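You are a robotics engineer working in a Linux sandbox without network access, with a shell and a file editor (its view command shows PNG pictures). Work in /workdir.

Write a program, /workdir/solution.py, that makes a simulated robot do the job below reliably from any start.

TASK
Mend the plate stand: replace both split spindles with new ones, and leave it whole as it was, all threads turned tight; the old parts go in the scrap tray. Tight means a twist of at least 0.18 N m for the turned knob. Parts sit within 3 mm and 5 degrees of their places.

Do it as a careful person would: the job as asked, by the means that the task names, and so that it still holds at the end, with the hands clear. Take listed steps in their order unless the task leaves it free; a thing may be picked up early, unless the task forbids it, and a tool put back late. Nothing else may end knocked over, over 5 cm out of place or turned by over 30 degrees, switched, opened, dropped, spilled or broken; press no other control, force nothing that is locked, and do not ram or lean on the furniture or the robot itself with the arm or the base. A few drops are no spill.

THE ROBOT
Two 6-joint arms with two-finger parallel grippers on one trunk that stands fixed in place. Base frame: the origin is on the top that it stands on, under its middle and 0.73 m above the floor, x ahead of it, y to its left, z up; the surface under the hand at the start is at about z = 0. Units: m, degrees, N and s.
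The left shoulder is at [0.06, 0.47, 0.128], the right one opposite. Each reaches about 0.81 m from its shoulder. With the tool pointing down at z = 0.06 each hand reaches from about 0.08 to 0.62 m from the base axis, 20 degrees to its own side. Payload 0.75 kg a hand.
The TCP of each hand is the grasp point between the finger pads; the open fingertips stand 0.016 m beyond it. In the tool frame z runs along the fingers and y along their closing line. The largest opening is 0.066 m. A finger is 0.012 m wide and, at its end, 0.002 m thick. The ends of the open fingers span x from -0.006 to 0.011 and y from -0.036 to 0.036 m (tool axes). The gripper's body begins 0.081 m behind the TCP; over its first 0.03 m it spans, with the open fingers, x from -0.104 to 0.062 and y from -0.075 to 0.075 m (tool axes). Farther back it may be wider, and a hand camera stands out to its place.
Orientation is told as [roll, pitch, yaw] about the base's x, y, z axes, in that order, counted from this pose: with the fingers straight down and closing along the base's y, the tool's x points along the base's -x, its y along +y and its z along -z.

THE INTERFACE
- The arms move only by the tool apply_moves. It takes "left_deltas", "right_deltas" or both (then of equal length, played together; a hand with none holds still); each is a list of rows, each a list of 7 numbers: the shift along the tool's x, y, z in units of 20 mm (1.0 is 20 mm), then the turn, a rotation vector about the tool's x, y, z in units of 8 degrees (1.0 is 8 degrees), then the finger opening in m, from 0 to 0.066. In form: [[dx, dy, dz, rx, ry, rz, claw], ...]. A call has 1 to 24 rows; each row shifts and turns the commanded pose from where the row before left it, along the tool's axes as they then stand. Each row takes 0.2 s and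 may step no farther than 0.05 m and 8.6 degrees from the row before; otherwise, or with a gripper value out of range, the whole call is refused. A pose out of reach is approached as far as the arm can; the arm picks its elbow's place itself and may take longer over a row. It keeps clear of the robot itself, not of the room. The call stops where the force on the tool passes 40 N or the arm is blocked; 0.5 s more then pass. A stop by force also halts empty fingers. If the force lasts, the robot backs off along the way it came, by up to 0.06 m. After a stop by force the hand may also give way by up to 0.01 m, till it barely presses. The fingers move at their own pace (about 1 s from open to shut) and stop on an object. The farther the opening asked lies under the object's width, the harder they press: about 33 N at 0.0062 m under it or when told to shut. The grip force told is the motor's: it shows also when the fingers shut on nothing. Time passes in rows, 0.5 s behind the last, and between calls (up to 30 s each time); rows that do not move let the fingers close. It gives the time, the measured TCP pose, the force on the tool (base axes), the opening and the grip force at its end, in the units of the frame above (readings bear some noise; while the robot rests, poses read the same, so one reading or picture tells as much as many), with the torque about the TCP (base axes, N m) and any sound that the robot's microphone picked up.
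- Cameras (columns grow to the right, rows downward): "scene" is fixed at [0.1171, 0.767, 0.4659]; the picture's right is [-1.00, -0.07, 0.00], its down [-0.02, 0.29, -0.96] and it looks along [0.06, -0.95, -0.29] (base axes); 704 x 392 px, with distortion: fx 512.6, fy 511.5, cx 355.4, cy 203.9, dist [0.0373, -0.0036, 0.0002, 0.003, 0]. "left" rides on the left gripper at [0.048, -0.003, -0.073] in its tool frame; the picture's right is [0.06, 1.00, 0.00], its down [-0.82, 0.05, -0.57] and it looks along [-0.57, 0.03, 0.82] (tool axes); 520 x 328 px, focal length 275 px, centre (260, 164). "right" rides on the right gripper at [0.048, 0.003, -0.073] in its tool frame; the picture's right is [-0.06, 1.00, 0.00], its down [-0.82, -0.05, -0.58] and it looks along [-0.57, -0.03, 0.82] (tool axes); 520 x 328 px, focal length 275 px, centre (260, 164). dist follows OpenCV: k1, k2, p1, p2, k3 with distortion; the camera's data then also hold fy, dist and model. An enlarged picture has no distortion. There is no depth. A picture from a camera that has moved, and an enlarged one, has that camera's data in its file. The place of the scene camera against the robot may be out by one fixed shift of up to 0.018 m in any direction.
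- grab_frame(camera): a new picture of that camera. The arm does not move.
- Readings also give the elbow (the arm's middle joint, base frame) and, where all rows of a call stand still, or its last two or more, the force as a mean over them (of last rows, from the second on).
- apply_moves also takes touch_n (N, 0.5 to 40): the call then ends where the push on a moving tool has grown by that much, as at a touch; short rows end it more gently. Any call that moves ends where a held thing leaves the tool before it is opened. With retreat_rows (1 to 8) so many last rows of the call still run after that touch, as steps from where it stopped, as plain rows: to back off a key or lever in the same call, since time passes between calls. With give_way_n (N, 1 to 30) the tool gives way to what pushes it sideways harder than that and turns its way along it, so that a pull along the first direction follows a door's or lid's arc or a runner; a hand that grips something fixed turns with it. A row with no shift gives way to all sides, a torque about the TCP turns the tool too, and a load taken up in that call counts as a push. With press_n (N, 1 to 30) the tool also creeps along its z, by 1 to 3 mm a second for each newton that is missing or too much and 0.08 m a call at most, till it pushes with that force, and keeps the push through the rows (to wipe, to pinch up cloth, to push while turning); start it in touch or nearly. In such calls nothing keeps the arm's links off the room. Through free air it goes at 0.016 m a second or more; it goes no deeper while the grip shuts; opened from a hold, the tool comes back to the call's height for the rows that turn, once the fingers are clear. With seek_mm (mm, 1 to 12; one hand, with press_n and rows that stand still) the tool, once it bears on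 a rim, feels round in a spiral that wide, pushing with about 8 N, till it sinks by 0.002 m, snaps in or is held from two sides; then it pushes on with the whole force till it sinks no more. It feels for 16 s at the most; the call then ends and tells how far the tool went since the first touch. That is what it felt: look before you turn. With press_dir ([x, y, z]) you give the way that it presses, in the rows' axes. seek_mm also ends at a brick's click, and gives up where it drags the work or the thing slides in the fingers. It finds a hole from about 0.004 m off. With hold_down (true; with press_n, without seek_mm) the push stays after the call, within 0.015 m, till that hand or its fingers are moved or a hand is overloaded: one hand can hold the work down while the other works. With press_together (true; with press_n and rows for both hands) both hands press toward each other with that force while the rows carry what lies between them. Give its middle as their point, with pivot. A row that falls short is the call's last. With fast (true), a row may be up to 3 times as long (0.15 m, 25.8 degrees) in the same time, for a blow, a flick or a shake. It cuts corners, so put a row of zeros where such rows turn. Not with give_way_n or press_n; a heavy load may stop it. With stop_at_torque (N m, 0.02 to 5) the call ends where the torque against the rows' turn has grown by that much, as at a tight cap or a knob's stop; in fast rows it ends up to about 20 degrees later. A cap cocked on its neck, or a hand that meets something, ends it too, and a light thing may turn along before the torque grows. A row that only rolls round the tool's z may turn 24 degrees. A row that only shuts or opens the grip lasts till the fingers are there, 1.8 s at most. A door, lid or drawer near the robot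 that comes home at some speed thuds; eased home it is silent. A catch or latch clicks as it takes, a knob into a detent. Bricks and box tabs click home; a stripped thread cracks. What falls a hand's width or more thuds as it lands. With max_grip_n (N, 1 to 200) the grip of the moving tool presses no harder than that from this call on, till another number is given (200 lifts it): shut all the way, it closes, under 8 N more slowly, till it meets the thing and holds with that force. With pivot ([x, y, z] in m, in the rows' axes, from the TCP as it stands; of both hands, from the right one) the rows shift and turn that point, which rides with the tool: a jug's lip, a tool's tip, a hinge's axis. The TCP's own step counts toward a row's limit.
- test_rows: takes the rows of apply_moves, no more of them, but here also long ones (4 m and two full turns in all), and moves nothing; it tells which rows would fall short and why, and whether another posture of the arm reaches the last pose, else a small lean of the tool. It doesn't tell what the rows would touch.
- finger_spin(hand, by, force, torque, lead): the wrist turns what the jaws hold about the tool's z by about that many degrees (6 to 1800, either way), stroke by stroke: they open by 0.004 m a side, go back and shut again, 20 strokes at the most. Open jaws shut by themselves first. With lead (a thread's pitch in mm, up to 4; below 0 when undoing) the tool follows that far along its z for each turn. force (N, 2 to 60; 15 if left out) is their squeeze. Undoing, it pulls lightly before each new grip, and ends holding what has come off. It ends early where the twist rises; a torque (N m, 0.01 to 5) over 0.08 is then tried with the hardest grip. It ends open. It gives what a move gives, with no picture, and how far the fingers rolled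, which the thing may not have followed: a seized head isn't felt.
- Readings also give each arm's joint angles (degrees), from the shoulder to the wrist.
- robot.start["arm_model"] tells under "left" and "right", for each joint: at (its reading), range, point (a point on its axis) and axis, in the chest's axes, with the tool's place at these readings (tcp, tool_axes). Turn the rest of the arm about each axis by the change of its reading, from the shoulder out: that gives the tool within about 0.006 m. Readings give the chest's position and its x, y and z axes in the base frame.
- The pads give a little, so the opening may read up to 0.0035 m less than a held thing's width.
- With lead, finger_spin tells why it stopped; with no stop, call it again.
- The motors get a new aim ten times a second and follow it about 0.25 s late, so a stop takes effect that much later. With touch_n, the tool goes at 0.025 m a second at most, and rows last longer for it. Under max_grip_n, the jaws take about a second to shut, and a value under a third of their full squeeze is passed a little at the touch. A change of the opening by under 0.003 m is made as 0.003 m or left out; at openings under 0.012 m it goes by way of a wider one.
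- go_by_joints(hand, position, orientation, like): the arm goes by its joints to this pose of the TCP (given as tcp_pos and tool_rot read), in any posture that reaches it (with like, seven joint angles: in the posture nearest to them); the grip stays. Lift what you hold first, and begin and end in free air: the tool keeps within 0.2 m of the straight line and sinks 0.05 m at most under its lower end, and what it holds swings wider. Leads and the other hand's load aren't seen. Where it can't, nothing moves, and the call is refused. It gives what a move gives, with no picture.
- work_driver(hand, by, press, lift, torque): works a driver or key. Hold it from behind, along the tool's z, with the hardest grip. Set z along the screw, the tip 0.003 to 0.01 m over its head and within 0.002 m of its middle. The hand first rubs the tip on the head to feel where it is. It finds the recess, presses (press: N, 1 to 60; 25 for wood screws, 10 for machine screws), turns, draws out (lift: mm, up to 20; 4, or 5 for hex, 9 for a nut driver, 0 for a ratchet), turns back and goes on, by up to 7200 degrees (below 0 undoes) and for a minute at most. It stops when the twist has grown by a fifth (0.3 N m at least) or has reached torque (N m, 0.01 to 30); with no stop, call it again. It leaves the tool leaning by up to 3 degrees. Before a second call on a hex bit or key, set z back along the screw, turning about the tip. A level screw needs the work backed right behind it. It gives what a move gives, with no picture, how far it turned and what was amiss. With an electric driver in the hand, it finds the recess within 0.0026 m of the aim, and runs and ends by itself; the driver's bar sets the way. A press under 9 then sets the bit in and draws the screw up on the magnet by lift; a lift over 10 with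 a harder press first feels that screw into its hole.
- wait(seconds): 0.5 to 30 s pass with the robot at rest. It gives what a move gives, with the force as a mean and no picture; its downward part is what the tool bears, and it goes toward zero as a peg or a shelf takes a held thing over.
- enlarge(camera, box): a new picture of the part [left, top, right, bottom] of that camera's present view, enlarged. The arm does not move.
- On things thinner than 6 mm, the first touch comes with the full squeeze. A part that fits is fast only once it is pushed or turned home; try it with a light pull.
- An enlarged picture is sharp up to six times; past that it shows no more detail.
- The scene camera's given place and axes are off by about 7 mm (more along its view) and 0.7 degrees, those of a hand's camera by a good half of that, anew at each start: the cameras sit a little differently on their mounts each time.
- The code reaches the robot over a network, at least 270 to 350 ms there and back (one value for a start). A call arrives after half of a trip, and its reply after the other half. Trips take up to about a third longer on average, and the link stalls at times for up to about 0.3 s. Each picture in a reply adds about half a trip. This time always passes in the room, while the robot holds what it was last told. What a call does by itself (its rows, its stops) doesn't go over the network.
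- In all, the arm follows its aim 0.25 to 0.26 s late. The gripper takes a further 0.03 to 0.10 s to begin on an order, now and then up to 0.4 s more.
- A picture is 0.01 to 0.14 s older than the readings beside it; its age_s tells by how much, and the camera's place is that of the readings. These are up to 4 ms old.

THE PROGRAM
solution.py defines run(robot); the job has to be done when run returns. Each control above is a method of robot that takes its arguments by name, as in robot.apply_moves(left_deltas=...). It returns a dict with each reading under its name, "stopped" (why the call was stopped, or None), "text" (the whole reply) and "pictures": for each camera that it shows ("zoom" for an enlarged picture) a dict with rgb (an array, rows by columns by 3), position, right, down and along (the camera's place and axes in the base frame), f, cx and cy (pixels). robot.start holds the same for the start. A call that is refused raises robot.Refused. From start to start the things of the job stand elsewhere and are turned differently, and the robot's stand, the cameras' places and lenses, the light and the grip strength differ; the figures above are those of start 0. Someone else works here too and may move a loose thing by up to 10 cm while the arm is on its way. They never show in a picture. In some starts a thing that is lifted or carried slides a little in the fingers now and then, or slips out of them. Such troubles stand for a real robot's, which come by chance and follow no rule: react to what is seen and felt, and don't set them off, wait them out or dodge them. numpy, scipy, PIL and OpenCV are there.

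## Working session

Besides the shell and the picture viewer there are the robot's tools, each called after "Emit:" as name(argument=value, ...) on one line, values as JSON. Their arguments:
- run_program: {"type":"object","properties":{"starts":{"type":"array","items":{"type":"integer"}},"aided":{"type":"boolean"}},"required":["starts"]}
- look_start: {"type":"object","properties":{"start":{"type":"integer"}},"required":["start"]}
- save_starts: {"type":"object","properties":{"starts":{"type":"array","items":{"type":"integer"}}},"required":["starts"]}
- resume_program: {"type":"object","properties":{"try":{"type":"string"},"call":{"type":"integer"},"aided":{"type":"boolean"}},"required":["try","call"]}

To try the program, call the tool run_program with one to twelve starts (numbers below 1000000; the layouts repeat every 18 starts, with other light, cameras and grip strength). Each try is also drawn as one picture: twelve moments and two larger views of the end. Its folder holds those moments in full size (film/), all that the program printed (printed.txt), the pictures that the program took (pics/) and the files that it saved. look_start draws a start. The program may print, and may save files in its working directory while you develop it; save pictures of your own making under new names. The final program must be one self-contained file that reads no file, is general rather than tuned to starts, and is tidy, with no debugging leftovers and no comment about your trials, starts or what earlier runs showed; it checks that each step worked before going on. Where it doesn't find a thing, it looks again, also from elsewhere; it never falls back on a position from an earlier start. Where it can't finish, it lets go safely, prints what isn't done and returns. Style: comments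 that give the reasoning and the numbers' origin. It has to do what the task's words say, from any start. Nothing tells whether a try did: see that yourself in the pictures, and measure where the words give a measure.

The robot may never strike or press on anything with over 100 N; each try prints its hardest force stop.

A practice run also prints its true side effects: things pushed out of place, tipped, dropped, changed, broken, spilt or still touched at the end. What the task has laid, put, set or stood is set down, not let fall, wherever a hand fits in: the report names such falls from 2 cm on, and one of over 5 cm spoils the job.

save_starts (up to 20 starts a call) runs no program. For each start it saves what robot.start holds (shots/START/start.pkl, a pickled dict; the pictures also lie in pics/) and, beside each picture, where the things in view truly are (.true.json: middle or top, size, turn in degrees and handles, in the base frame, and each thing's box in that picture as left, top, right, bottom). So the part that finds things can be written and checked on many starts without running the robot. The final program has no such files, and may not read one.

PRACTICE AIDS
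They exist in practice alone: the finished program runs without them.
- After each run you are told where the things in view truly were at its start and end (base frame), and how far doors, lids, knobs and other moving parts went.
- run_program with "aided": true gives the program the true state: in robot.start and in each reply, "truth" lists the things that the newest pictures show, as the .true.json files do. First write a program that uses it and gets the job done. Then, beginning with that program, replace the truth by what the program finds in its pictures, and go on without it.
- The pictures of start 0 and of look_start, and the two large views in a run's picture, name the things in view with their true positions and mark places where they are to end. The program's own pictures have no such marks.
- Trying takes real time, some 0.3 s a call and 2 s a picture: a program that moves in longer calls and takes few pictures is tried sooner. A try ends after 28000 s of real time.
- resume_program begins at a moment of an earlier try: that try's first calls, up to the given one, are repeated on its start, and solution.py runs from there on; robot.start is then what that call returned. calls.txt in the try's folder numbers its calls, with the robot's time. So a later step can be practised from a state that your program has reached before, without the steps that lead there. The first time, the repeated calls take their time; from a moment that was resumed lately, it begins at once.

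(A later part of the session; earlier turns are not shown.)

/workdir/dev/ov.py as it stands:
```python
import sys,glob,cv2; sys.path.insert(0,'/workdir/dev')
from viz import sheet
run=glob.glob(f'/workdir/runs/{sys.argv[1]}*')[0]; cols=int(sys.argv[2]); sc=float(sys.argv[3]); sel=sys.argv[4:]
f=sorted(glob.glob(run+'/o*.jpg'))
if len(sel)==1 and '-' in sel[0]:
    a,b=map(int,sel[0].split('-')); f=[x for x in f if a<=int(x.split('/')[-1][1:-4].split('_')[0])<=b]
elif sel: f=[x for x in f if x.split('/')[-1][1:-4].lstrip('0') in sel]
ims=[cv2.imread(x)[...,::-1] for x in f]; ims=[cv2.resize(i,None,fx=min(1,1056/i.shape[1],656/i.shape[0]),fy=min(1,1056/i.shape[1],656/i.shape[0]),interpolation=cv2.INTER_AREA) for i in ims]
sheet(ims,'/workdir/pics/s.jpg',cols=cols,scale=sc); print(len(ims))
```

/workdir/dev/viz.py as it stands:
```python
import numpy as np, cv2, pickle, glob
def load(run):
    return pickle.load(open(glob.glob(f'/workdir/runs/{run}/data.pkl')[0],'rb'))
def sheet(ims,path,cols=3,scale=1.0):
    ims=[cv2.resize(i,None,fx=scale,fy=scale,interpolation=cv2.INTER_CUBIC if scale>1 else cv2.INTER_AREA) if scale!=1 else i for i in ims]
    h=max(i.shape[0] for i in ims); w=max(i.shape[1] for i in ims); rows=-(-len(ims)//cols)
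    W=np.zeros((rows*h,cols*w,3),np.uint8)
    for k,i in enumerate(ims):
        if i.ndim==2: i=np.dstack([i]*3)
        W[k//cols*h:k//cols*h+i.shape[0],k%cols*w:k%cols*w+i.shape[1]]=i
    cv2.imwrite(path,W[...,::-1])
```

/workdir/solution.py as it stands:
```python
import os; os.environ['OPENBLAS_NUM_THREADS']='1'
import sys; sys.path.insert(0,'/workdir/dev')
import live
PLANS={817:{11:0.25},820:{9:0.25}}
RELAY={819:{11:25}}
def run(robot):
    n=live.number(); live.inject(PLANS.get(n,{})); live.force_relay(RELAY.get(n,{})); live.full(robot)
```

Emit:
run_program(starts=[700,701,704,811,813,815,817,819,820,822,824,825], aided=true)

```text
start 700: the program ran to its end; ended at 1450 s after 755 calls; force stops 0; side effects: none; picture: runs/057_start700/film.png
truly, at the start (base frame, m): plate stand middle [0.203, -0.075, 0.094], turned -94.0 degrees; top rail middle [0.158, -0.072, 0.166], turned -94.0 degrees; spindle middle [0.316, 0.129, 0.082], turned -101.0 degrees; spindle middle [0.159, -0.049, 0.096], turned -94.0 degrees; spindle middle [0.367, 0.119, 0.082], turned -1.0 degrees; spindle middle [0.154, -0.143, 0.096], turned -94.0 degrees; turned knob middle [0.165, 0.045, 0.193], turned -94.0 degrees; turned knob middle [0.151, -0.19, 0.193], turned -94.0 degrees; split spindle middle [0.162, -0.002, 0.096], turned -94.0 degrees; split spindle middle [0.156, -0.096, 0.096], turned -94.0 degrees; scrap tray top [0.388, -0.143, 0.004], turned 28.0 degrees; scrap tray middle [0.388, -0.143, 0.015], turned 28.0 degrees; plate stand leaflet middle [0.615, -0.174, 0.133], turned -90.0 degrees; spindle block middle [0.342, 0.124, 0.011], turned -101.0 degrees
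truly, at the end (base frame, m): plate stand middle [0.208, -0.081, 0.094], turned -96.0 degrees; top rail middle [0.164, -0.076, 0.166], turned -96.0 degrees; spindle middle [0.161, -0.1, 0.096], turned 9.0 degrees; spindle middle [0.166, -0.053, 0.096], turned -96.0 degrees; spindle middle [0.17, -0.007, 0.096], turned -7.0 degrees; spindle middle [0.156, -0.147, 0.096], turned -96.0 degrees; turned knob middle [0.175, 0.04, 0.193], turned -139.0 degrees; turned knob middle [0.151, -0.194, 0.193], turned 139.0 degrees; split spindle middle [0.386, -0.142, 0.01], turned 18.0 degrees; split spindle middle [0.36, -0.159, 0.011], turned -151.0 degrees; scrap tray top [0.388, -0.143, 0.004], turned 28.0 degrees
755 calls 1450 s; cpu 138

start 701: the program ran to its end; ended at 1416 s after 769 calls; force stops 0; side effects: none; picture: runs/057_start701/film.png
truly, at the start (base frame, m): plate stand middle [0.209, -0.077, 0.094], turned -82.0 degrees; top rail middle [0.165, -0.083, 0.166], turned -82.0 degrees; spindle middle [0.071, 0.157, 0.082], turned -113.0 degrees; spindle middle [0.161, -0.06, 0.096], turned -82.0 degrees; spindle middle [0.119, 0.136, 0.082], turned -13.0 degrees; spindle middle [0.175, -0.153, 0.096], turned -82.0 degrees; turned knob middle [0.148, 0.034, 0.193], turned -82.0 degrees; turned knob middle [0.181, -0.2, 0.193], turned -82.0 degrees; split spindle middle [0.155, -0.013, 0.096], turned -82.0 degrees; split spindle middle [0.168, -0.106, 0.096], turned -82.0 degrees; scrap tray top [0.16, -0.305, 0.004], turned -90.0 degrees; plate stand leaflet middle [0.463, -0.072, 0.133], turned -99.0 degrees; scrap tray middle [0.16, -0.305, 0.015], turned -90.0 degrees
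truly, at the end (base frame, m): plate stand middle [0.215, -0.074, 0.094], turned -87.0 degrees; top rail middle [0.17, -0.077, 0.166], turned -87.0 degrees; spindle middle [0.167, -0.006, 0.096], turned -20.0 degrees; spindle middle [0.169, -0.052, 0.096], turned -87.0 degrees; spindle middle [0.172, -0.1, 0.096], turned 65.0 degrees; spindle middle [0.173, -0.146, 0.096], turned -87.0 degrees; turned knob middle [0.165, 0.042, 0.193], turned -34.0 degrees; turned knob middle [0.176, -0.194, 0.193], turned 65.0 degrees; split spindle middle [0.154, -0.301, 0.01], turned 80.0 degrees; split spindle middle [0.162, -0.333, 0.011], turned -85.0 degrees; scrap tray top [0.16, -0.305, 0.004], turned -90.0 degrees; scrap tray middle [0.16, -0.305, 0.015], turned -90.0 degrees
769 calls 1416 s; cpu 130

start 704: the program ran to its end; ended at 1328 s after 713 calls; force stops 0; side effects: none; picture: runs/057_start704/film.png
truly, at the start (base frame, m): plate stand middle [0.256, -0.042, 0.094], turned -100.0 degrees; top rail middle [0.212, -0.034, 0.166], turned -100.0 degrees; spindle middle [0.001, 0.142, 0.082], turned -81.0 degrees; spindle middle [0.216, -0.011, 0.096], turned -100.0 degrees; spindle middle [0.052, 0.149, 0.082], turned 19.0 degrees; spindle middle [0.2, -0.104, 0.096], turned -100.0 degrees; turned knob middle [0.232, 0.082, 0.193], turned -100.0 degrees; turned knob middle [0.192, -0.15, 0.193], turned -100.0 degrees; split spindle middle [0.224, 0.035, 0.096], turned -100.0 degrees; split spindle middle [0.208, -0.057, 0.096], turned -100.0 degrees; scrap tray top [0.16, -0.255, 0.004], turned -90.0 degrees; plate stand leaflet middle [0.485, -0.08, 0.133], turned -88.0 degrees; scrap tray middle [0.16, -0.255, 0.015], turned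 -90.0 degrees; spindle block middle [0.027, 0.145, 0.011], turned -81.0 degrees
truly, at the end (base frame, m): plate stand middle [0.256, -0.046, 0.094], turned -101.0 degrees; top rail middle [0.213, -0.038, 0.166], turned -101.0 degrees; spindle middle [0.226, 0.032, 0.096], turned -73.0 degrees; spindle middle [0.217, -0.014, 0.096], turned -101.0 degrees; spindle middle [0.207, -0.06, 0.096], turned 91.0 degrees; spindle middle [0.199, -0.106, 0.096], turned -101.0 degrees; turned knob middle [0.235, 0.079, 0.193], turned -146.0 degrees; turned knob middle [0.189, -0.153, 0.193], turned 41.0 degrees; split spindle middle [0.157, -0.254, 0.011], turned 80.0 degrees; scrap tray top [0.16, -0.255, 0.004], turned -90.0 degrees; scrap tray middle [0.16, -0.255, 0.015], turned -90.0 degrees
713 calls 1328 s; cpu 120

start 811: the program ran to its end; ended at 1458 s after 726 calls; force stops 0; side effects: none; picture: runs/057_start811/film.png
truly, at the start (base frame, m): plate stand middle [0.205, -0.039, 0.094], turned -61.0 degrees; top rail middle [0.165, -0.06, 0.166], turned -61.0 degrees; spindle middle [0.231, 0.182, 0.082], turned -87.0 degrees; spindle middle [0.283, 0.185, 0.082], turned 13.0 degrees; turned knob middle [0.108, 0.043, 0.193], turned -61.0 degrees; turned knob middle [0.223, -0.164, 0.193], turned -61.0 degrees; scrap tray top [0.16, -0.255, 0.004], turned -90.0 degrees; spindle block middle [0.257, 0.184, 0.011], turned -87.0 degrees; scrap tray middle [0.16, -0.255, 0.015], turned -90.0 degrees; plate stand leaflet middle [0.501, -0.002, 0.133], turned -98.0 degrees
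truly, at the end (base frame, m): plate stand middle [0.205, -0.03, 0.094], turned -62.0 degrees; top rail middle [0.165, -0.051, 0.166], turned -62.0 degrees; spindle middle [0.154, -0.031, 0.096], turned -62.0 degrees; spindle middle [0.176, -0.072, 0.096], turned 25.0 degrees; turned knob middle [0.109, 0.053, 0.193], turned -166.0 degrees; turned knob middle [0.22, -0.156, 0.193], turned -33.0 degrees; split spindle middle [0.162, -0.233, 0.01], turned -99.0 degrees; split spindle middle [0.158, -0.283, 0.011], turned -85.0 degrees; scrap tray top [0.16, -0.255, 0.004], turned -90.0 degrees; scrap tray middle [0.16, -0.255, 0.015], turned -90.0 degrees; spindle block middle [0.257, 0.184, 0.011], turned -87.0 degrees
726 calls 1458 s; cpu 135

start 813: the program ran to its end; ended at 1519 s after 764 calls; force stops 0; side effects: none; picture: runs/057_start813/film.png
truly, at the start (base frame, m): plate stand middle [0.179, -0.099, 0.094], turned -86.0 degrees; top rail middle [0.134, -0.102, 0.166], turned -86.0 degrees; spindle middle [0.229, 0.129, 0.082], turned -77.0 degrees; spindle middle [0.133, -0.079, 0.096], turned -86.0 degrees; spindle middle [0.279, 0.14, 0.082], turned 23.0 degrees; spindle middle [0.139, -0.173, 0.096], turned -86.0 degrees; turned knob middle [0.126, 0.015, 0.193], turned -86.0 degrees; turned knob middle [0.143, -0.22, 0.193], turned -86.0 degrees; split spindle middle [0.129, -0.032, 0.096], turned -86.0 degrees; split spindle middle [0.136, -0.126, 0.096], turned -86.0 degrees; plate stand leaflet middle [0.478, -0.163, 0.133], turned -75.0 degrees; scrap tray middle [0.21, -0.305, 0.015], turned -90.0 degrees
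truly, at the end (base frame, m): plate stand middle [0.183, -0.099, 0.094], turned -88.0 degrees; top rail middle [0.138, -0.101, 0.166], turned -88.0 degrees; spindle middle [0.135, -0.03, 0.096], turned -103.0 degrees; spindle middle [0.137, -0.077, 0.096], turned -88.0 degrees; spindle middle [0.139, -0.124, 0.096], turned 109.0 degrees; spindle middle [0.141, -0.171, 0.096], turned -88.0 degrees; turned knob middle [0.133, 0.017, 0.193], turned 22.0 degrees; turned knob middle [0.143, -0.218, 0.193], turned 43.0 degrees; split spindle middle [0.208, -0.291, 0.01], turned -101.0 degrees; split spindle middle [0.207, -0.335, 0.011], turned -88.0 degrees; scrap tray middle [0.21, -0.305, 0.015], turned -90.0 degrees; plate stand leaflet middle [0.478, -0.163, 0.133], turned -75.0 degrees; spindle block middle [0.254, 0.135, 0.011], turned -77.0 degrees
764 calls 1519 s; cpu 162 ['#482 the plate stand is not where it was']

start 815: the program ran to its end; ended at 1496 s after 755 calls; force stops 0; side effects: none; picture: runs/057_start815/film.png
truly, at the start (base frame, m): plate stand middle [0.266, 0.159, 0.094], turned 113.0 degrees; top rail middle [0.308, 0.177, 0.166], turned 113.0 degrees; spindle middle [0.151, -0.084, 0.082], turned 66.0 degrees; spindle middle [0.103, -0.063, 0.082], turned 166.0 degrees; turned knob middle [0.355, 0.068, 0.193], turned 113.0 degrees; turned knob middle [0.261, 0.285, 0.193], turned 113.0 degrees; scrap tray top [0.053, 0.198, 0.004], turned 4.0 degrees; scrap tray middle [0.053, 0.198, 0.015], turned 4.0 degrees
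truly, at the end (base frame, m): plate stand middle [0.254, 0.186, 0.094], turned 115.0 degrees; top rail middle [0.296, 0.205, 0.166], turned 115.0 degrees; spindle middle [0.266, 0.269, 0.096], turned 115.0 degrees; turned knob middle [0.345, 0.098, 0.193], turned -107.0 degrees; turned knob middle [0.246, 0.312, 0.193], turned 124.0 degrees; split spindle middle [0.023, 0.192, 0.011], turned -175.0 degrees; split spindle middle [0.059, 0.202, 0.011], turned -179.0 degrees; scrap tray top [0.053, 0.198, 0.004], turned 4.0 degrees
755 calls 1496 s; cpu 174

start 817: the program ran to its end; ended at 1565 s after 784 calls; force stops 0; side effects: none; picture: runs/057_start817/film.png
truly, at the start (base frame, m): plate stand middle [0.311, -0.025, 0.094], turned -89.0 degrees; top rail middle [0.266, -0.026, 0.166], turned -89.0 degrees; spindle middle [0.11, 0.06, 0.082], turned -79.0 degrees; spindle middle [0.265, -0.002, 0.096], turned -89.0 degrees; spindle middle [0.161, 0.07, 0.082], turned 21.0 degrees; spindle middle [0.267, -0.096, 0.096], turned -89.0 degrees; turned knob middle [0.264, 0.092, 0.193], turned -89.0 degrees; turned knob middle [0.267, -0.144, 0.193], turned -89.0 degrees; split spindle middle [0.265, 0.045, 0.096], turned -89.0 degrees; split spindle middle [0.266, -0.049, 0.096], turned -89.0 degrees; scrap tray top [0.26, -0.255, 0.004], turned -90.0 degrees; scrap tray middle [0.26, -0.255, 0.015], turned -90.0 degrees; plate stand leaflet middle [0.515, 0.064, 0.133], turned -86.0 degrees; spindle block middle [0.136, 0.065, 0.011], turned -79.0 degrees
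truly, at the end (base frame, m): plate stand middle [0.31, -0.021, 0.094], turned -89.0 degrees; top rail middle [0.265, -0.023, 0.166], turned -89.0 degrees; spindle middle [0.265, -0.046, 0.096], turned 24.0 degrees; spindle middle [0.264, 0.002, 0.096], turned -88.0 degrees; spindle middle [0.263, 0.048, 0.096], turned 120.0 degrees; spindle middle [0.266, -0.092, 0.096], turned -89.0 degrees; turned knob middle [0.262, 0.096, 0.193], turned 81.0 degrees; turned knob middle [0.268, -0.14, 0.193], turned 82.0 degrees; split spindle middle [0.26, -0.25, 0.011], turned 81.0 degrees; split spindle middle [0.258, -0.269, 0.011], turned 87.0 degrees; scrap tray top [0.26, -0.255, 0.004], turned -90.0 degrees; scrap tray middle [0.26, -0.255, 0.015], turned -90.0 degrees
784 calls 1564 s; cpu 175 ['#415 the top rail slipped out of the left hand', '#638 the knob slipped out of the right hand']

start 819: the program ran to its end; ended at 1489 s after 728 calls; force stops 0; side effects: none; picture: runs/057_start819/film.png
truly, at the start (base frame, m): plate stand middle [0.219, -0.086, 0.094], turned -95.0 degrees; top rail middle [0.174, -0.082, 0.166], turned -95.0 degrees; spindle middle [0.109, 0.107, 0.082], turned -85.0 degrees; spindle middle [0.176, -0.059, 0.096], turned -95.0 degrees; spindle middle [0.161, 0.112, 0.082], turned 15.0 degrees; spindle middle [0.168, -0.153, 0.096], turned -95.0 degrees; turned knob middle [0.183, 0.035, 0.193], turned -95.0 degrees; turned knob middle [0.164, -0.2, 0.193], turned -95.0 degrees; split spindle middle [0.179, -0.012, 0.096], turned -95.0 degrees; split spindle middle [0.172, -0.106, 0.096], turned -95.0 degrees; scrap tray top [0.21, -0.305, 0.004], turned -90.0 degrees; plate stand leaflet middle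 [0.454, -0.186, 0.133], turned -83.0 degrees; scrap tray middle [0.21, -0.305, 0.015], turned -90.0 degrees
truly, at the end (base frame, m): plate stand middle [0.222, -0.076, 0.094], turned -93.0 degrees; top rail middle [0.177, -0.074, 0.166], turned -93.0 degrees; spindle middle [0.181, -0.003, 0.096], turned -20.0 degrees; spindle middle [0.178, -0.05, 0.096], turned -93.0 degrees; spindle middle [0.176, -0.097, 0.096], turned -4.0 degrees; spindle middle [0.174, -0.144, 0.096], turned -93.0 degrees; turned knob middle [0.183, 0.044, 0.193], turned -72.0 degrees; turned knob middle [0.171, -0.191, 0.193], turned 157.0 degrees; split spindle middle [0.206, -0.303, 0.01], turned 80.0 degrees; split spindle middle [0.211, -0.334, 0.011], turned -87.0 degrees; scrap tray top [0.21, -0.305, 0.004], turned -90.0 degrees; scrap tray middle [0.21, -0.305, 0.015], turned -90.0 degrees; plate stand leaflet middle [0.454, -0.186, 0.133], turned -83.0 degrees
728 calls 1489 s; cpu 157 ['#464 the knob is not where it was']

start 820: the program ran to its end; ended at 1495 s after 753 calls; force stops 0; side effects: none; picture: runs/057_start820/film.png
truly, at the start (base frame, m): plate stand middle [0.295, -0.037, 0.094], turned -127.0 degrees; top rail middle [0.259, -0.009, 0.166], turned -127.0 degrees; spindle middle [0.18, 0.198, 0.082], turned -93.0 degrees; spindle middle [0.273, 0.009, 0.096], turned -127.0 degrees; spindle middle [0.232, 0.195, 0.082], turned 7.0 degrees; spindle middle [0.216, -0.065, 0.096], turned -127.0 degrees; turned knob middle [0.331, 0.085, 0.193], turned -127.0 degrees; turned knob middle [0.187, -0.103, 0.193], turned -127.0 degrees; split spindle middle [0.302, 0.047, 0.096], turned -127.0 degrees; split spindle middle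 [0.245, -0.028, 0.096], turned -127.0 degrees; scrap tray top [0.26, -0.255, 0.004], turned -90.0 degrees; spindle block middle [0.206, 0.196, 0.011], turned -93.0 degrees; scrap tray middle [0.26, -0.255, 0.015], turned -90.0 degrees
truly, at the end (base frame, m): plate stand middle [0.29, -0.024, 0.094], turned -123.0 degrees; top rail middle [0.253, 0.0, 0.166], turned -123.0 degrees; spindle middle [0.29, 0.06, 0.096], turned -153.0 degrees; spindle middle [0.265, 0.021, 0.096], turned -123.0 degrees; spindle middle [0.24, -0.019, 0.096], turned 1.0 degrees; spindle middle [0.214, -0.058, 0.096], turned -123.0 degrees; turned knob middle [0.316, 0.1, 0.193], turned 100.0 degrees; turned knob middle [0.189, -0.098, 0.193], turned 22.0 degrees; split spindle middle [0.263, -0.247, 0.011], turned 80.0 degrees; split spindle middle [0.262, -0.285, 0.011], turned -88.0 degrees; scrap tray top [0.26, -0.255, 0.004], turned -90.0 degrees; scrap tray middle [0.26, -0.255, 0.015], turned -90.0 degrees; spindle block middle [0.206, 0.195, 0.011], turned -92.0 degrees
753 calls 1495 s; cpu 161 ['#368 the top rail slipped out of the right hand', '#385 the top rail is not where it was', '#405 the top rail is not where it was']

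start 822: the program ran to its end; ended at 1691 s after 869 calls; force stops 0; side effects: none; picture: runs/057_start822/film.png
truly, at the start (base frame, m): plate stand middle [0.209, -0.023, 0.094], turned -84.0 degrees; top rail middle [0.164, -0.028, 0.166], turned -84.0 degrees; spindle middle [0.247, 0.166, 0.082], turned -91.0 degrees; spindle middle [0.161, -0.005, 0.096], turned -84.0 degrees; spindle middle [0.299, 0.165, 0.082], turned 9.0 degrees; spindle middle [0.172, -0.098, 0.096], turned -84.0 degrees; turned knob middle [0.151, 0.089, 0.193], turned -84.0 degrees; turned knob middle [0.177, -0.145, 0.193], turned -84.0 degrees; split spindle middle [0.156, 0.042, 0.096], turned -84.0 degrees; split spindle middle [0.166, -0.051, 0.096], turned -84.0 degrees; scrap tray top [0.26, -0.255, 0.004], turned -90.0 degrees; spindle block middle [0.273, 0.166, 0.011], turned -91.0 degrees; scrap tray middle [0.26, -0.255, 0.015], turned -90.0 degrees; plate stand leaflet middle [0.54, -0.088, 0.133], turned -111.0 degrees
truly, at the end (base frame, m): plate stand middle [0.201, -0.024, 0.094], turned -90.0 degrees; top rail middle [0.156, -0.025, 0.166], turned -90.0 degrees; spindle middle [0.156, -0.048, 0.096], turned -132.0 degrees; spindle middle [0.156, -0.001, 0.096], turned -92.0 degrees; spindle middle [0.156, 0.046, 0.096], turned -15.0 degrees; spindle middle [0.155, -0.094, 0.096], turned -105.0 degrees; turned knob middle [0.156, 0.094, 0.193], turned 71.0 degrees; turned knob middle [0.155, -0.142, 0.193], turned -142.0 degrees; split spindle middle [0.263, -0.252, 0.01], turned -81.0 degrees; split spindle middle [0.259, -0.286, 0.011], turned 88.0 degrees; scrap tray top [0.26, -0.255, 0.004], turned -90.0 degrees; scrap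 tray middle [0.26, -0.255, 0.015], turned -90.0 degrees; spindle block middle [0.272, 0.167, 0.011], turned -91.0 degrees
869 calls 1691 s; cpu 204 ['#462 the plate stand is not where it was']

start 824: the program ran to its end; ended at 1373 s after 684 calls; force stops 0; side effects: none; picture: runs/057_start824/film.png
truly, at the start (base frame, m): plate stand middle [0.246, -0.075, 0.094], turned -139.0 degrees; top rail middle [0.217, -0.041, 0.166], turned -139.0 degrees; spindle middle [0.313, 0.133, 0.082], turned -97.0 degrees; spindle middle [0.234, -0.025, 0.096], turned -139.0 degrees; spindle middle [0.365, 0.127, 0.082], turned 3.0 degrees; spindle middle [0.163, -0.087, 0.096], turned -139.0 degrees; turned knob middle [0.306, 0.036, 0.193], turned -139.0 degrees; turned knob middle [0.127, -0.118, 0.193], turned -139.0 degrees; split spindle middle [0.27, 0.005, 0.096], turned -139.0 degrees; split spindle middle [0.199, -0.056, 0.096], turned -139.0 degrees; scrap tray top [0.31, -0.305, 0.004], turned -90.0 degrees; spindle block middle [0.339, 0.13, 0.011], turned -97.0 degrees; scrap tray middle [0.31, -0.305, 0.015], turned -90.0 degrees; plate stand leaflet middle [0.633, 0.001, 0.133], turned -81.0 degrees
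truly, at the end (base frame, m): plate stand middle [0.256, -0.066, 0.094], turned -125.0 degrees; top rail middle [0.22, -0.04, 0.166], turned -125.0 degrees; spindle middle [0.26, 0.018, 0.096], turned 70.0 degrees; spindle middle [0.233, -0.021, 0.096], turned -125.0 degrees; spindle middle [0.206, -0.06, 0.096], turned -8.0 degrees; spindle middle [0.179, -0.098, 0.096], turned -125.0 degrees; turned knob middle [0.287, 0.056, 0.193], turned 4.0 degrees; turned knob middle [0.151, -0.137, 0.193], turned 7.0 degrees; split spindle middle [0.304, -0.304, 0.01], turned 99.0 degrees; split spindle middle [0.307, -0.275, 0.011], turned -93.0 degrees; scrap tray top [0.31, -0.305, 0.004], turned -90.0 degrees; scrap tray middle [0.31, -0.305, 0.015], turned -90.0 degrees; spindle block middle [0.338, 0.13, 0.011], turned -98.0 degrees
684 calls 1372 s; cpu 133

start 825: the program ran to its end; ended at 1416 s after 760 calls; force stops 0; side effects: none; picture: runs/057_start825/film.png
truly, at the start (base frame, m): plate stand middle [0.242, -0.032, 0.094], turned -120.0 degrees; top rail middle [0.203, -0.009, 0.166], turned -120.0 degrees; spindle middle [0.257, 0.201, 0.082], turned -85.0 degrees; spindle middle [0.215, 0.011, 0.096], turned -120.0 degrees; spindle middle [0.309, 0.205, 0.082], turned 15.0 degrees; spindle middle [0.168, -0.07, 0.096], turned -120.0 degrees; turned knob middle [0.263, 0.092, 0.193], turned -120.0 degrees; turned knob middle [0.144, -0.111, 0.193], turned -120.0 degrees; split spindle middle [0.239, 0.051, 0.096], turned -120.0 degrees; split spindle middle [0.192, -0.03, 0.096], turned -120.0 degrees; scrap tray top [0.26, -0.255, 0.004], turned -90.0 degrees; spindle block middle [0.283, 0.203, 0.011], turned -85.0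 degrees; plate stand leaflet middle [0.53, -0.078, 0.133], turned -99.0 degrees; scrap tray middle [0.26, -0.255, 0.015], turned -90.0 degrees
truly, at the end (base frame, m): plate stand middle [0.257, -0.026, 0.094], turned -109.0 degrees; top rail middle [0.215, -0.011, 0.166], turned -109.0 degrees; spindle middle [0.207, -0.033, 0.096], turned -95.0 degrees; spindle middle [0.223, 0.012, 0.096], turned -110.0 degrees; spindle middle [0.238, 0.055, 0.096], turned -46.0 degrees; spindle middle [0.191, -0.077, 0.096], turned -109.0 degrees; turned knob middle [0.254, 0.101, 0.193], turned 34.0 degrees; turned knob middle [0.175, -0.122, 0.193], turned 28.0 degrees; split spindle middle [0.257, -0.279, 0.011], turned 82.0 degrees; split spindle middle [0.262, -0.234, 0.011], turned -102.0 degrees; scrap tray middle [0.26, -0.255, 0.015], turned -90.0 degrees; spindle block middle [0.283, 0.203, 0.011], turned -86.0 degrees
760 calls 1416 s; cpu 134
```

```bash
cd /workdir; cp dev/shipped_055.py solution.py; for d in runs/057_*; do echo "== $d"; grep -hE "slide|slid |tight|TROUBLE" $d/log.txt | grep -v "^ \|STEP\|DID" | cut -c1-200; echo "landings: $(grep -E ' land |STEP' $d/log.txt | awk '/STEP/{if(n)printf "%d ",n; n=0} / land /{n++} END{print n}')  pushes: $(grep -E ' push |STEP' $d/log.txt | awk '/STEP/{if(n)printf "%d ",n; n=0} / push /{n++} END{print n}') regrips: $(grep -E ' regrip |STEP' $d/log.txt | awk '/STEP/{if(n)printf "%d ",n; n=0} / regrip /{n++} END{print n}')"; done
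```

```text
== runs/057_start700
#40 slide 0.006 0.002 -3.106 0.031 0.015
#475 slide 0.006 -0.005 -4.836 0.049 0.023
#620 tight 0.094 [0.16 0.25 0.28 0.34]
#749 tight 0.072 [0.26 0.26 0.16 0.15 0.06 0.11 0.21 0.32 0.34]
#753 slid 0.009 2.284
landings: 3 1 2 1 1 0  pushes: 1 1 3 0 regrips: 9 9 9 9 0
== runs/057_start701
#36 slide 0.018 0.002 -6.791 0.036 0.036
#53 slide 0.008 -0.003 -2.867 0.017 0.017
#492 slide 0.003 0.002 -3.137 0.014 0.014
#634 tight 0.092 [0.28 0.4  0.32]
#763 tight 0.094 [0.17 0.26 0.34 0.32]
#767 slid 0.019 5.713
landings: 2 1 2 1 1 0  pushes: 1 2 7 0 regrips: 9 9 9 9 0
== runs/057_start704
#576 tight 0.108 [0.39 0.32 0.32]
#707 tight 0.118 [0.27 0.35 0.4 ]
#711 slid 0.004 1.489
landings: 2 1 2 1 1 0  pushes: 2 2 5 0 regrips: 9 9 9 9 0
== runs/057_start811
#38 slide 0.041 0.011 -17.75 0.086 0.086
#55 slide 0.006 -0.0 -2.548 0.013 0.013
#574 tight 0.112 [0.43 0.37 0.3 ]
#702 tight 0.078 [0.15 0.32 0.45]
#706 slid 0.067 19.163
#725 slid 0.009 1.208
landings: 1 1 1 1 1 0  pushes: 1 1 3 0 regrips: 9 9 9 9 0
== runs/057_start813
#38 slide 0.035 0.019 -11.453 0.084 0.084
#137 slide 0.011 -0.001 -2.963 0.022 0.022
#482 TROUBLE screw_on the plate stand is not where it was
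#518 slide 0.007 0.007 -0.525 0.022 0.02
#616 tight 0.074 [0.35 0.42 0.46]
#743 tight 0.11 [0.14 0.23 0.28 0.32]
#747 slid 0.057 8.32
#763 slid 0.009 1.621
landings: 1 1 1 1 1 0  pushes: 1 1 6 1 0 regrips: 9 9 9 9 0
== runs/057_start815
#36 slide -0.018 0.019 0.769 0.052 0.052
#558 tight 0.12 [0.4  0.46]
#750 tight 0.126 [0.19 0.12 0.06 0.17 0.24 0.32 0.4 ]
#754 slid 0.031 1.311
landings: 1 1 1 2 3 0  pushes: 1 1 4 1 0 regrips: 9 9 9 9 0
== runs/057_start817
#415 TROUBLE replace_rail the top rail slipped out of the left hand
#617 tight 0.092 [0.05 0.23 0.29 0.32]
#638 TROUBLE screw_on the knob slipped out of the right hand
#778 tight 0.078 [0.01 0.2  0.29 0.26 0.36]
#782 slid 0.003 0.796
landings: 2 2 1 3 1 0  pushes: 1 1 4 1 0 regrips: 9 9 9 9 0
== runs/057_start819
#464 TROUBLE screw_on the knob is not where it was
#598 tight 0.08 [0.27 0.43 0.49]
#722 tight 0.082 [0.21 0.28 0.34]
#726 slid 0.011 1.582
landings: 1 1 3 1 1 0  pushes: 1 1 6 1 0 regrips: 9 9 9 9 0
== runs/057_start820
#368 TROUBLE replace_rail the top rail slipped out of the right hand
#385 TROUBLE replace_rail the top rail is not where it was
#405 TROUBLE replace_rail the top rail is not where it was
#614 tight 0.088 [0.36 0.41 0.48]
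#747 tight 0.094 [0.32 0.36 0.37]
#751 slid 0.015 4.284
landings: 1 1 1 1 2 0  pushes: 1 1 7 0 regrips: 9 9 9 9 0
== runs/057_start822
#37 slide 0.007 -0.005 -6.069 0.03 0.027
#462 TROUBLE replace_rail the plate stand is not where it was
#581 slide 0.009 -0.013 2.543 0.044 0.032
#735 tight 0.09 [0.05 0.19 0.33 0.33]
#863 tight 0.102 [0.17 0.25 0.32 0.37]
#867 slid 0.011 6.663
landings: 1 1 6 2 1 0  pushes: 1 1 4 1 0 regrips: 9 9 9 9 0
== runs/057_start824
#38 slide 0.013 0.001 17.619 0.075 0.075
#552 tight 0.098 [0.38 0.42 0.34]
#678 tight 0.066 [0.06 0.15 0.28 0.33 0.38]
#682 slid 0.018 14.195
landings: 1 1 1 1 1 0  pushes: 1 2 3 1 0 regrips: 9 9 9 9 0
== runs/057_start825
#39 slide 0.024 0.004 8.394 0.056 0.055
#625 tight 0.094 [0.4  0.43]
#754 tight 0.078 [0.24 0.28 0.21 0.13 0.1  0.16 0.36 0.44]
#758 slid 0.024 11.205
landings: 1 3 1 1 1 0  pushes: 1 1 10 0 regrips: 9 9 9 9 0
```

```bash
cd /workdir; grep -ih "crack\|thud\|sound\|click" runs/057_*/log.txt | cut -c1-250 | head; awk '/STEP put the top rail/{p=1} p' runs/057_start822/log.txt | cut -c1-220 | head -120
```

```text
#244 STEP tell the split spindles from the sound ones
#251 STEP tell the split spindles from the sound ones
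#222 STEP tell the split spindles from the sound ones
#252 STEP tell the split spindles from the sound ones
#254 STEP tell the split spindles from the sound ones
#235 STEP tell the split spindles from the sound ones
#234 STEP tell the split spindles from the sound ones
#215 STEP tell the split spindles from the sound ones
#217 STEP tell the split spindles from the sound ones
#228 STEP tell the split spindles from the sound ones
#354 STEP put the top rail back
#365 reconsider plate stand False [0.22 0.23 0.22 0.02 0.02 0.  ] 0.0
#365 reconsider top rail False [0.88 0.88 0.03] 0.008
#372 reconsider plate stand True [0.57 0.56 0.55 0.03 0.01 0.01] 0.001
#374 vantage 200 3.556 [-0.87 -0.46 -0.18] 0.889
#379 reconsider top rail False [0.44 0.45 0.44] 0.019
#379 side 0.439
#384 land 0 [-0.3  -0.12 34.78  0.42 -0.07 34.94] [-2.11  0.16 31.66 -1.    0.23 30.94]
#385 down [-2.26  0.51 24.89 -0.86  0.6  24.96]
#387 reconsider top rail False [0.44 0.17 0.14] 0.017
#387 side 0.444
#388 seen [ -1.92 -14.3   19.81  -1.41 -13.87  33.46]
#392 reconsider top rail False [0.23 0.25 0.19] 0.002
#392 side 0.254
#393 vantage 200 2.99 [-0.77 -0.6  -0.2 ] 0.807
#396 reconsider top rail True [0.18 0.17 0.17] 0.009
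#396 side 0.138
#397 vantage 200 3.048 [-0.99 -0.04 -0.14] 0.989
#400 reconsider top rail True [0.28 0.23 0.22] 0.004
#400 side 0.278
#404 land 1 [ 0.15 -0.38 33.55  0.67 -0.35 34.38] [-0.31 -0.43 29.93  0.48 -0.38 29.39]
#405 down [-0.22  0.64 27.09 -0.32  0.64 26.12]
#407 reconsider top rail False [0.16 0.2  0.11] 0.002
#407 side 0.051
#408 vantage 200 2.933 [ 0.09 -0.96 -0.28] 0.059
#411 reconsider top rail True [0.31 0.31 0.28] 0.008
#411 side 0.312
#412 vantage 200 2.272 [ 0.11 -0.98 -0.19] 0.066
#415 reconsider top rail False [0.4  0.33 0.25] 0.026
#415 side 0.399
#416 seen [-5.75 -0.89 37.93 12.96  3.65  2.65]
#418 vantage 200 1.925 [-0.79 -0.22 -0.58] 0.692
#423 reconsider top rail False [0.22 0.13 0.16] 0.039
#423 side 0.051
#424 vantage 200 1.664 [-0.98 -0.14 -0.14] 0.947
#427 reconsider top rail True [0.41 0.13 0.11] 0.033
#427 side 0.409
#436 land 2 [ 0.76  0.15 34.38  0.32  0.12 34.57] [-0.04  1.31 30.71  0.08  1.32 29.23]
#437 down [-0.84 -0.03 24.64 -0.15  0.01 23.96]
#439 reconsider top rail False [0.16 0.19 0.19] 0.01
#439 side 0.04
#440 vantage 200 1.527 [ 0.06 -0.97 -0.25] 0.005
#444 reconsider top rail True [0.45 0.36 0.33] 0.019
#444 side 0.449
#445 seen [  1.99 -16.87  30.68   0.27 -16.91  36.16]
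#449 reconsider top rail False [0.76 0.37 0.38] 0.02
#449 side 0.755
#459 land 3 [ 1.83  0.08 34.19  1.84  0.09 34.82] [ 2.32  0.62 31.4   2.26  0.62 30.81]
#460 down [ 1.95  1.16 27.72  1.64  1.15 25.91]
#462 reconsider plate stand False [0.52 0.52 0.06] 0.03
#462 TROUBLE replace_rail the plate stand is not where it was
Traceback (most recent call last):
  File "/workdir/dev/core.py", line 1708, in watch
    self.watch(arm, apply(self.stand.T @ seat, mates + entry * Z), anew)
    ~~~~~~~~~~^^^^^^^^^^^^^^^^^^^^^^^^^^^^^^^^^^^^^^^^^^^^^^^^^^^^^^^^^^
  File "/workdir/dev/core.py", line 1685, in watch
    score = world.judge(world.look(other if self.sights else None, self.stand), thing)
                        ~~~~~~~~~~^^^^^^^^^^^^^^^^^^^^^^^^^^^^^^^^^^^^^^^^^^^^
  File "/workdir/dev/core.py", line 1346, in look
    raise Trouble(f"the {thing.name} is not where it was")
core.Trouble: the plate stand is not where it was
Trying again: the plate stand is not where it was.
#470 reconsider plate stand True [0.47 0.47 0.47 0.47 0.47 0.47] 0.001
#477 reconsider plate stand False [ 0.43  0.42  0.18 -0.01  0.02  0.01] 0.003
#502 vantage 200 3.703 [-0.98  0.07 -0.2 ] 0.977
#507 side 0.718
#512 land 0 [ 0.07  0.13 35.12  0.22  0.13 34.16] [ 1.21 -0.65 32.04  0.92 -0.64 33.09]
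#513 down [ 1.5  -1.03 29.94  1.57 -1.03 31.81]
#517 side 0.706
#521 land 1 [ 0.2   0.07 33.7  -0.33  0.09 34.12] [ 0.7   0.82 31.32  0.15  0.84 32.13]
#522 down [-0.7   0.08 25.28  0.01  0.05 24.94]
#524 side 0.815
#525 seen [-1.41  0.81 24.99 -1.13  0.8  23.53]
#528 side 0.819
#529 push [-0.78  0.06 17.29 -0.94  0.06 17.29] False
#532 side 0.781
#533 push [-0.4  -0.19  8.99 -1.61 -0.13  9.78] False
#536 side 0.814
#537 push [-0.48 -0.27  3.27 -0.53 -0.27  3.26] False
#540 side 0.823
#541 push [-0.45 -0.56  0.4   0.08 -0.58  0.44] False
#543 DID 9 replace_rail 322  stand 4/1 | knob 5/12 | knob 3/-10 | p tray 4/-0 |  block 4/0 | eaflet 6/0
#543 STEP screw the first knob on tight
#543 UNLEARN
#553 calibrated left [ 44.93  -5.15 -73.18]
#554 reconsider plate stand True [0.51 0.51 0.5  0.51 0.36 0.02] 0.006
#554 reconsider knob True [0.65 0.65 0.61 0.61 0.58 0.58] 0.004
#554 reconsider scrap tray True [0.8  0.77 0.77 0.7  0.68 0.08] 0.007
#554 reconsider spindle block True [0.81 0.8  0.8  0.8  0.37 0.08] 0.003
#554 reconsider leaflet True [0.01 0.01] 0.315
#555 reconsider leaflet True [0.78 0.78 0.78 0.78 0.03 0.02] 0.009
#563 calibrated right [ 50.96   5.23 -73.65]
#564 reconsider knob True [0.67 0.67 0.67 0.67 0.67 0.67] 0.003
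#571 calibrated left [ 44.87  -5.3  -73.12]
#580 calibrated right [ 50.99   5.35 -73.56]
#581 slide 0.009 -0.013 2.543 0.044 0.032
#603 reconsider plate stand False [0.25 0.26 0.25 0.11 0.04 0.02] 0.001
#606 reconsider plate stand False [0.24 0.24 0.23 0.2  0.09 0.03] 0.0
#616 vantage 200 3.648 [-0.95  0.26 -0.19] 0.706
#621 side 0.517
#631 land 0 [-0.62  0.95 15.19] [ 0.51 -0.4  12.82]
#632 down [-0.12 -0.13 10.88]
#636 side 0.5
#643 land 1 [-0.63  0.32 14.24] [ 0.21 -0.02 13.53]
#644 down [-0.03 -0.04  8.83]
#646 side 0.555
#647 seen [-0.66  0.85  8.48]
#650 side 0.559
#651 push [-0.6   0.8   7.29] True
#660 reconsider spindle block False [0.38 0.43 0.45 0.42 0.12 0.1 ] 0.0
#671 regrip 5.577 [-0.83 -1.08 -0.02] -0.07
#678 regrip 5.065 [-0.81 -0.24  0.05] -0.03
#684 regrip 4.394 [-0.62  0.28  0.04] -0.08
#690 regrip 3.732 [-0.23 -0.09  0.06] -0.05
#696 regrip 2.86 [-0.81  0.23  0.39] -0.05
#702 regrip 2.208 [-0.72  0.17  0.43] -0.05
#709 regrip 1.499 [-0.29  0.07  0.18] -0.07
#715 regrip 0.714 [-0.31 -0.14  0.46] -0.04
   #718 1424.0 left {'stop_at_torque': 0.12} [0.1637, 0.1039, 0.1967] F [0.2, -0.3, 0.5] [-0.1, 0.05, -0.3] gap 0.0267 33.2 ['stopped in row 4 (left hand): the torque grew by the amount asked; the commanded pose is now t
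#721 regrip 0.707 [ 0.54 -0.89  0.59] -0.09
```

```bash
cd /workdir; awk '/STEP screw the first/{p=1} p' runs/057_start813/log.txt | cut -c1-220 | head -60
```

```text
#462 STEP screw the first knob on tight
#470 reconsider plate stand False [0.14 0.18 0.18 0.01 0.   0.  ] 0.0
#473 reconsider plate stand True [ 0.3   0.2   0.01  0.01  0.   -0.17] 0.007
#482 reconsider plate stand True [0.61 0.57 0.57 0.56 0.54 0.01] 0.097
#482 TROUBLE screw_on the plate stand is not where it was
Traceback (most recent call last):
  File "/workdir/dev/core.py", line 1711, in fit_on
    self.carry(arm, self.stand.T @ seat, entry + 0.025, self.stand)
    ~~~~~~~~~~^^^^^^^^^^^^^^^^^^^^^^^^^^^^^^^^^^^^^^^^^^^^^^^^^^^^^
  File "/workdir/dev/core.py", line 1630, in carry
    self.world.look(arm, *needed)
    ~~~~~~~~~~~~~~~^^^^^^^^^^^^^^
  File "/workdir/dev/core.py", line 1346, in look
    raise Trouble(f"the {thing.name} is not where it was")
core.Trouble: the plate stand is not where it was
Trying again: the plate stand is not where it was.
#488 reconsider plate stand True [0.48 0.48 0.31 0.19 0.19 0.19] 0.097
#489 reconsider plate stand True [0.52 0.51 0.51 0.51 0.34 0.02] 0.0
#493 vantage 200 3.655 [-0.56  0.8  -0.22] 0.795
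#498 side 0.565
#508 land 0 [ 0.02  0.39 15.12] [ 0.55 -1.05 12.66]
#509 down [ 0.04 -0.01  8.78]
#511 side 0.513
#512 seen [0.34 0.52 8.62]
#515 side 0.571
#516 push [0.04 0.33 6.86] True
#518 slide 0.007 0.007 -0.525 0.022 0.02
#526 reconsider scrap tray False [0.68 0.51 0.21] 0.02
#542 reconsider leaflet False [0.78 0.54 0.3 ] 0.072
#545 reconsider leaflet True [ 0.77  0.77  0.77 -0.   -0.   -0.01] 0.008
#552 regrip 5.965 [-0.13 -0.56  0.77] -0.07
#558 regrip 5.239 [-0.89 -0.09  0.8 ] -0.08
#564 regrip 4.602 [-0.69  0.08 -0.37] -0.06
#570 regrip 3.79 [-0.67 -1.03 -0.47] -0.05
#577 regrip 3.094 [-0.68  0.06 -0.98] -0.05
#583 regrip 2.415 [-0.11 -0.26 -0.74] -0.05
#589 regrip 1.7 [ 0.55 -1.   -1.13] -0.04
#596 regrip 0.915 [ 0.26 -0.66 -0.28] -0.06
   #599 1213.5 left {'stop_at_torque': 0.12} [0.1791, 0.0525, 0.1969] F [-1.5, 4.7, 0.6] [-0.13, 0.01, -0.31] gap 0.0267 29.5 ['stopped in row 3 (left hand): the torque grew by the amount asked; the commanded pose is now
#602 regrip 0.698 [-0.87 -1.72 -0.1 ] -0.11
#606 twist 0.05
#607 twist 0.07
#608 twist 0.05
#609 twist 0.08
#610 twist 0.06
#611 twist 0.11
#614 twist 0.42
#615 twist 0.49
#616 twist 0.53
#616 tight 0.074 [0.35 0.42 0.46]
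#620 DID 10 screw_on 303  stand 5/-0 | knob 6/15 | p tray 6/0 |  block 5/0 | eaflet 36/11
#620 STEP screw the second knob on tight
#640 vantage 200 3.51 [-0.61 -0.78 -0.15] 0.566
#645 side 0.628
#652 land 0 [-0.08 -0.24 13.76] [-0.77  0.23 12.72]
#653 down [-0.96  0.15  6.97]
#655 side 0.589
#656 seen [-0.64  0.2   7.13]
#677 regrip 6.01 [ 0.2  -0.42 -1.22] -0.1
#683 regrip 5.432 [ 0.54 -1.1  -0.86] -0.08
```

```bash
cd /workdir; python3 dev/ov.py 057_start822 4 0.62 354-416
```

```text
19
```

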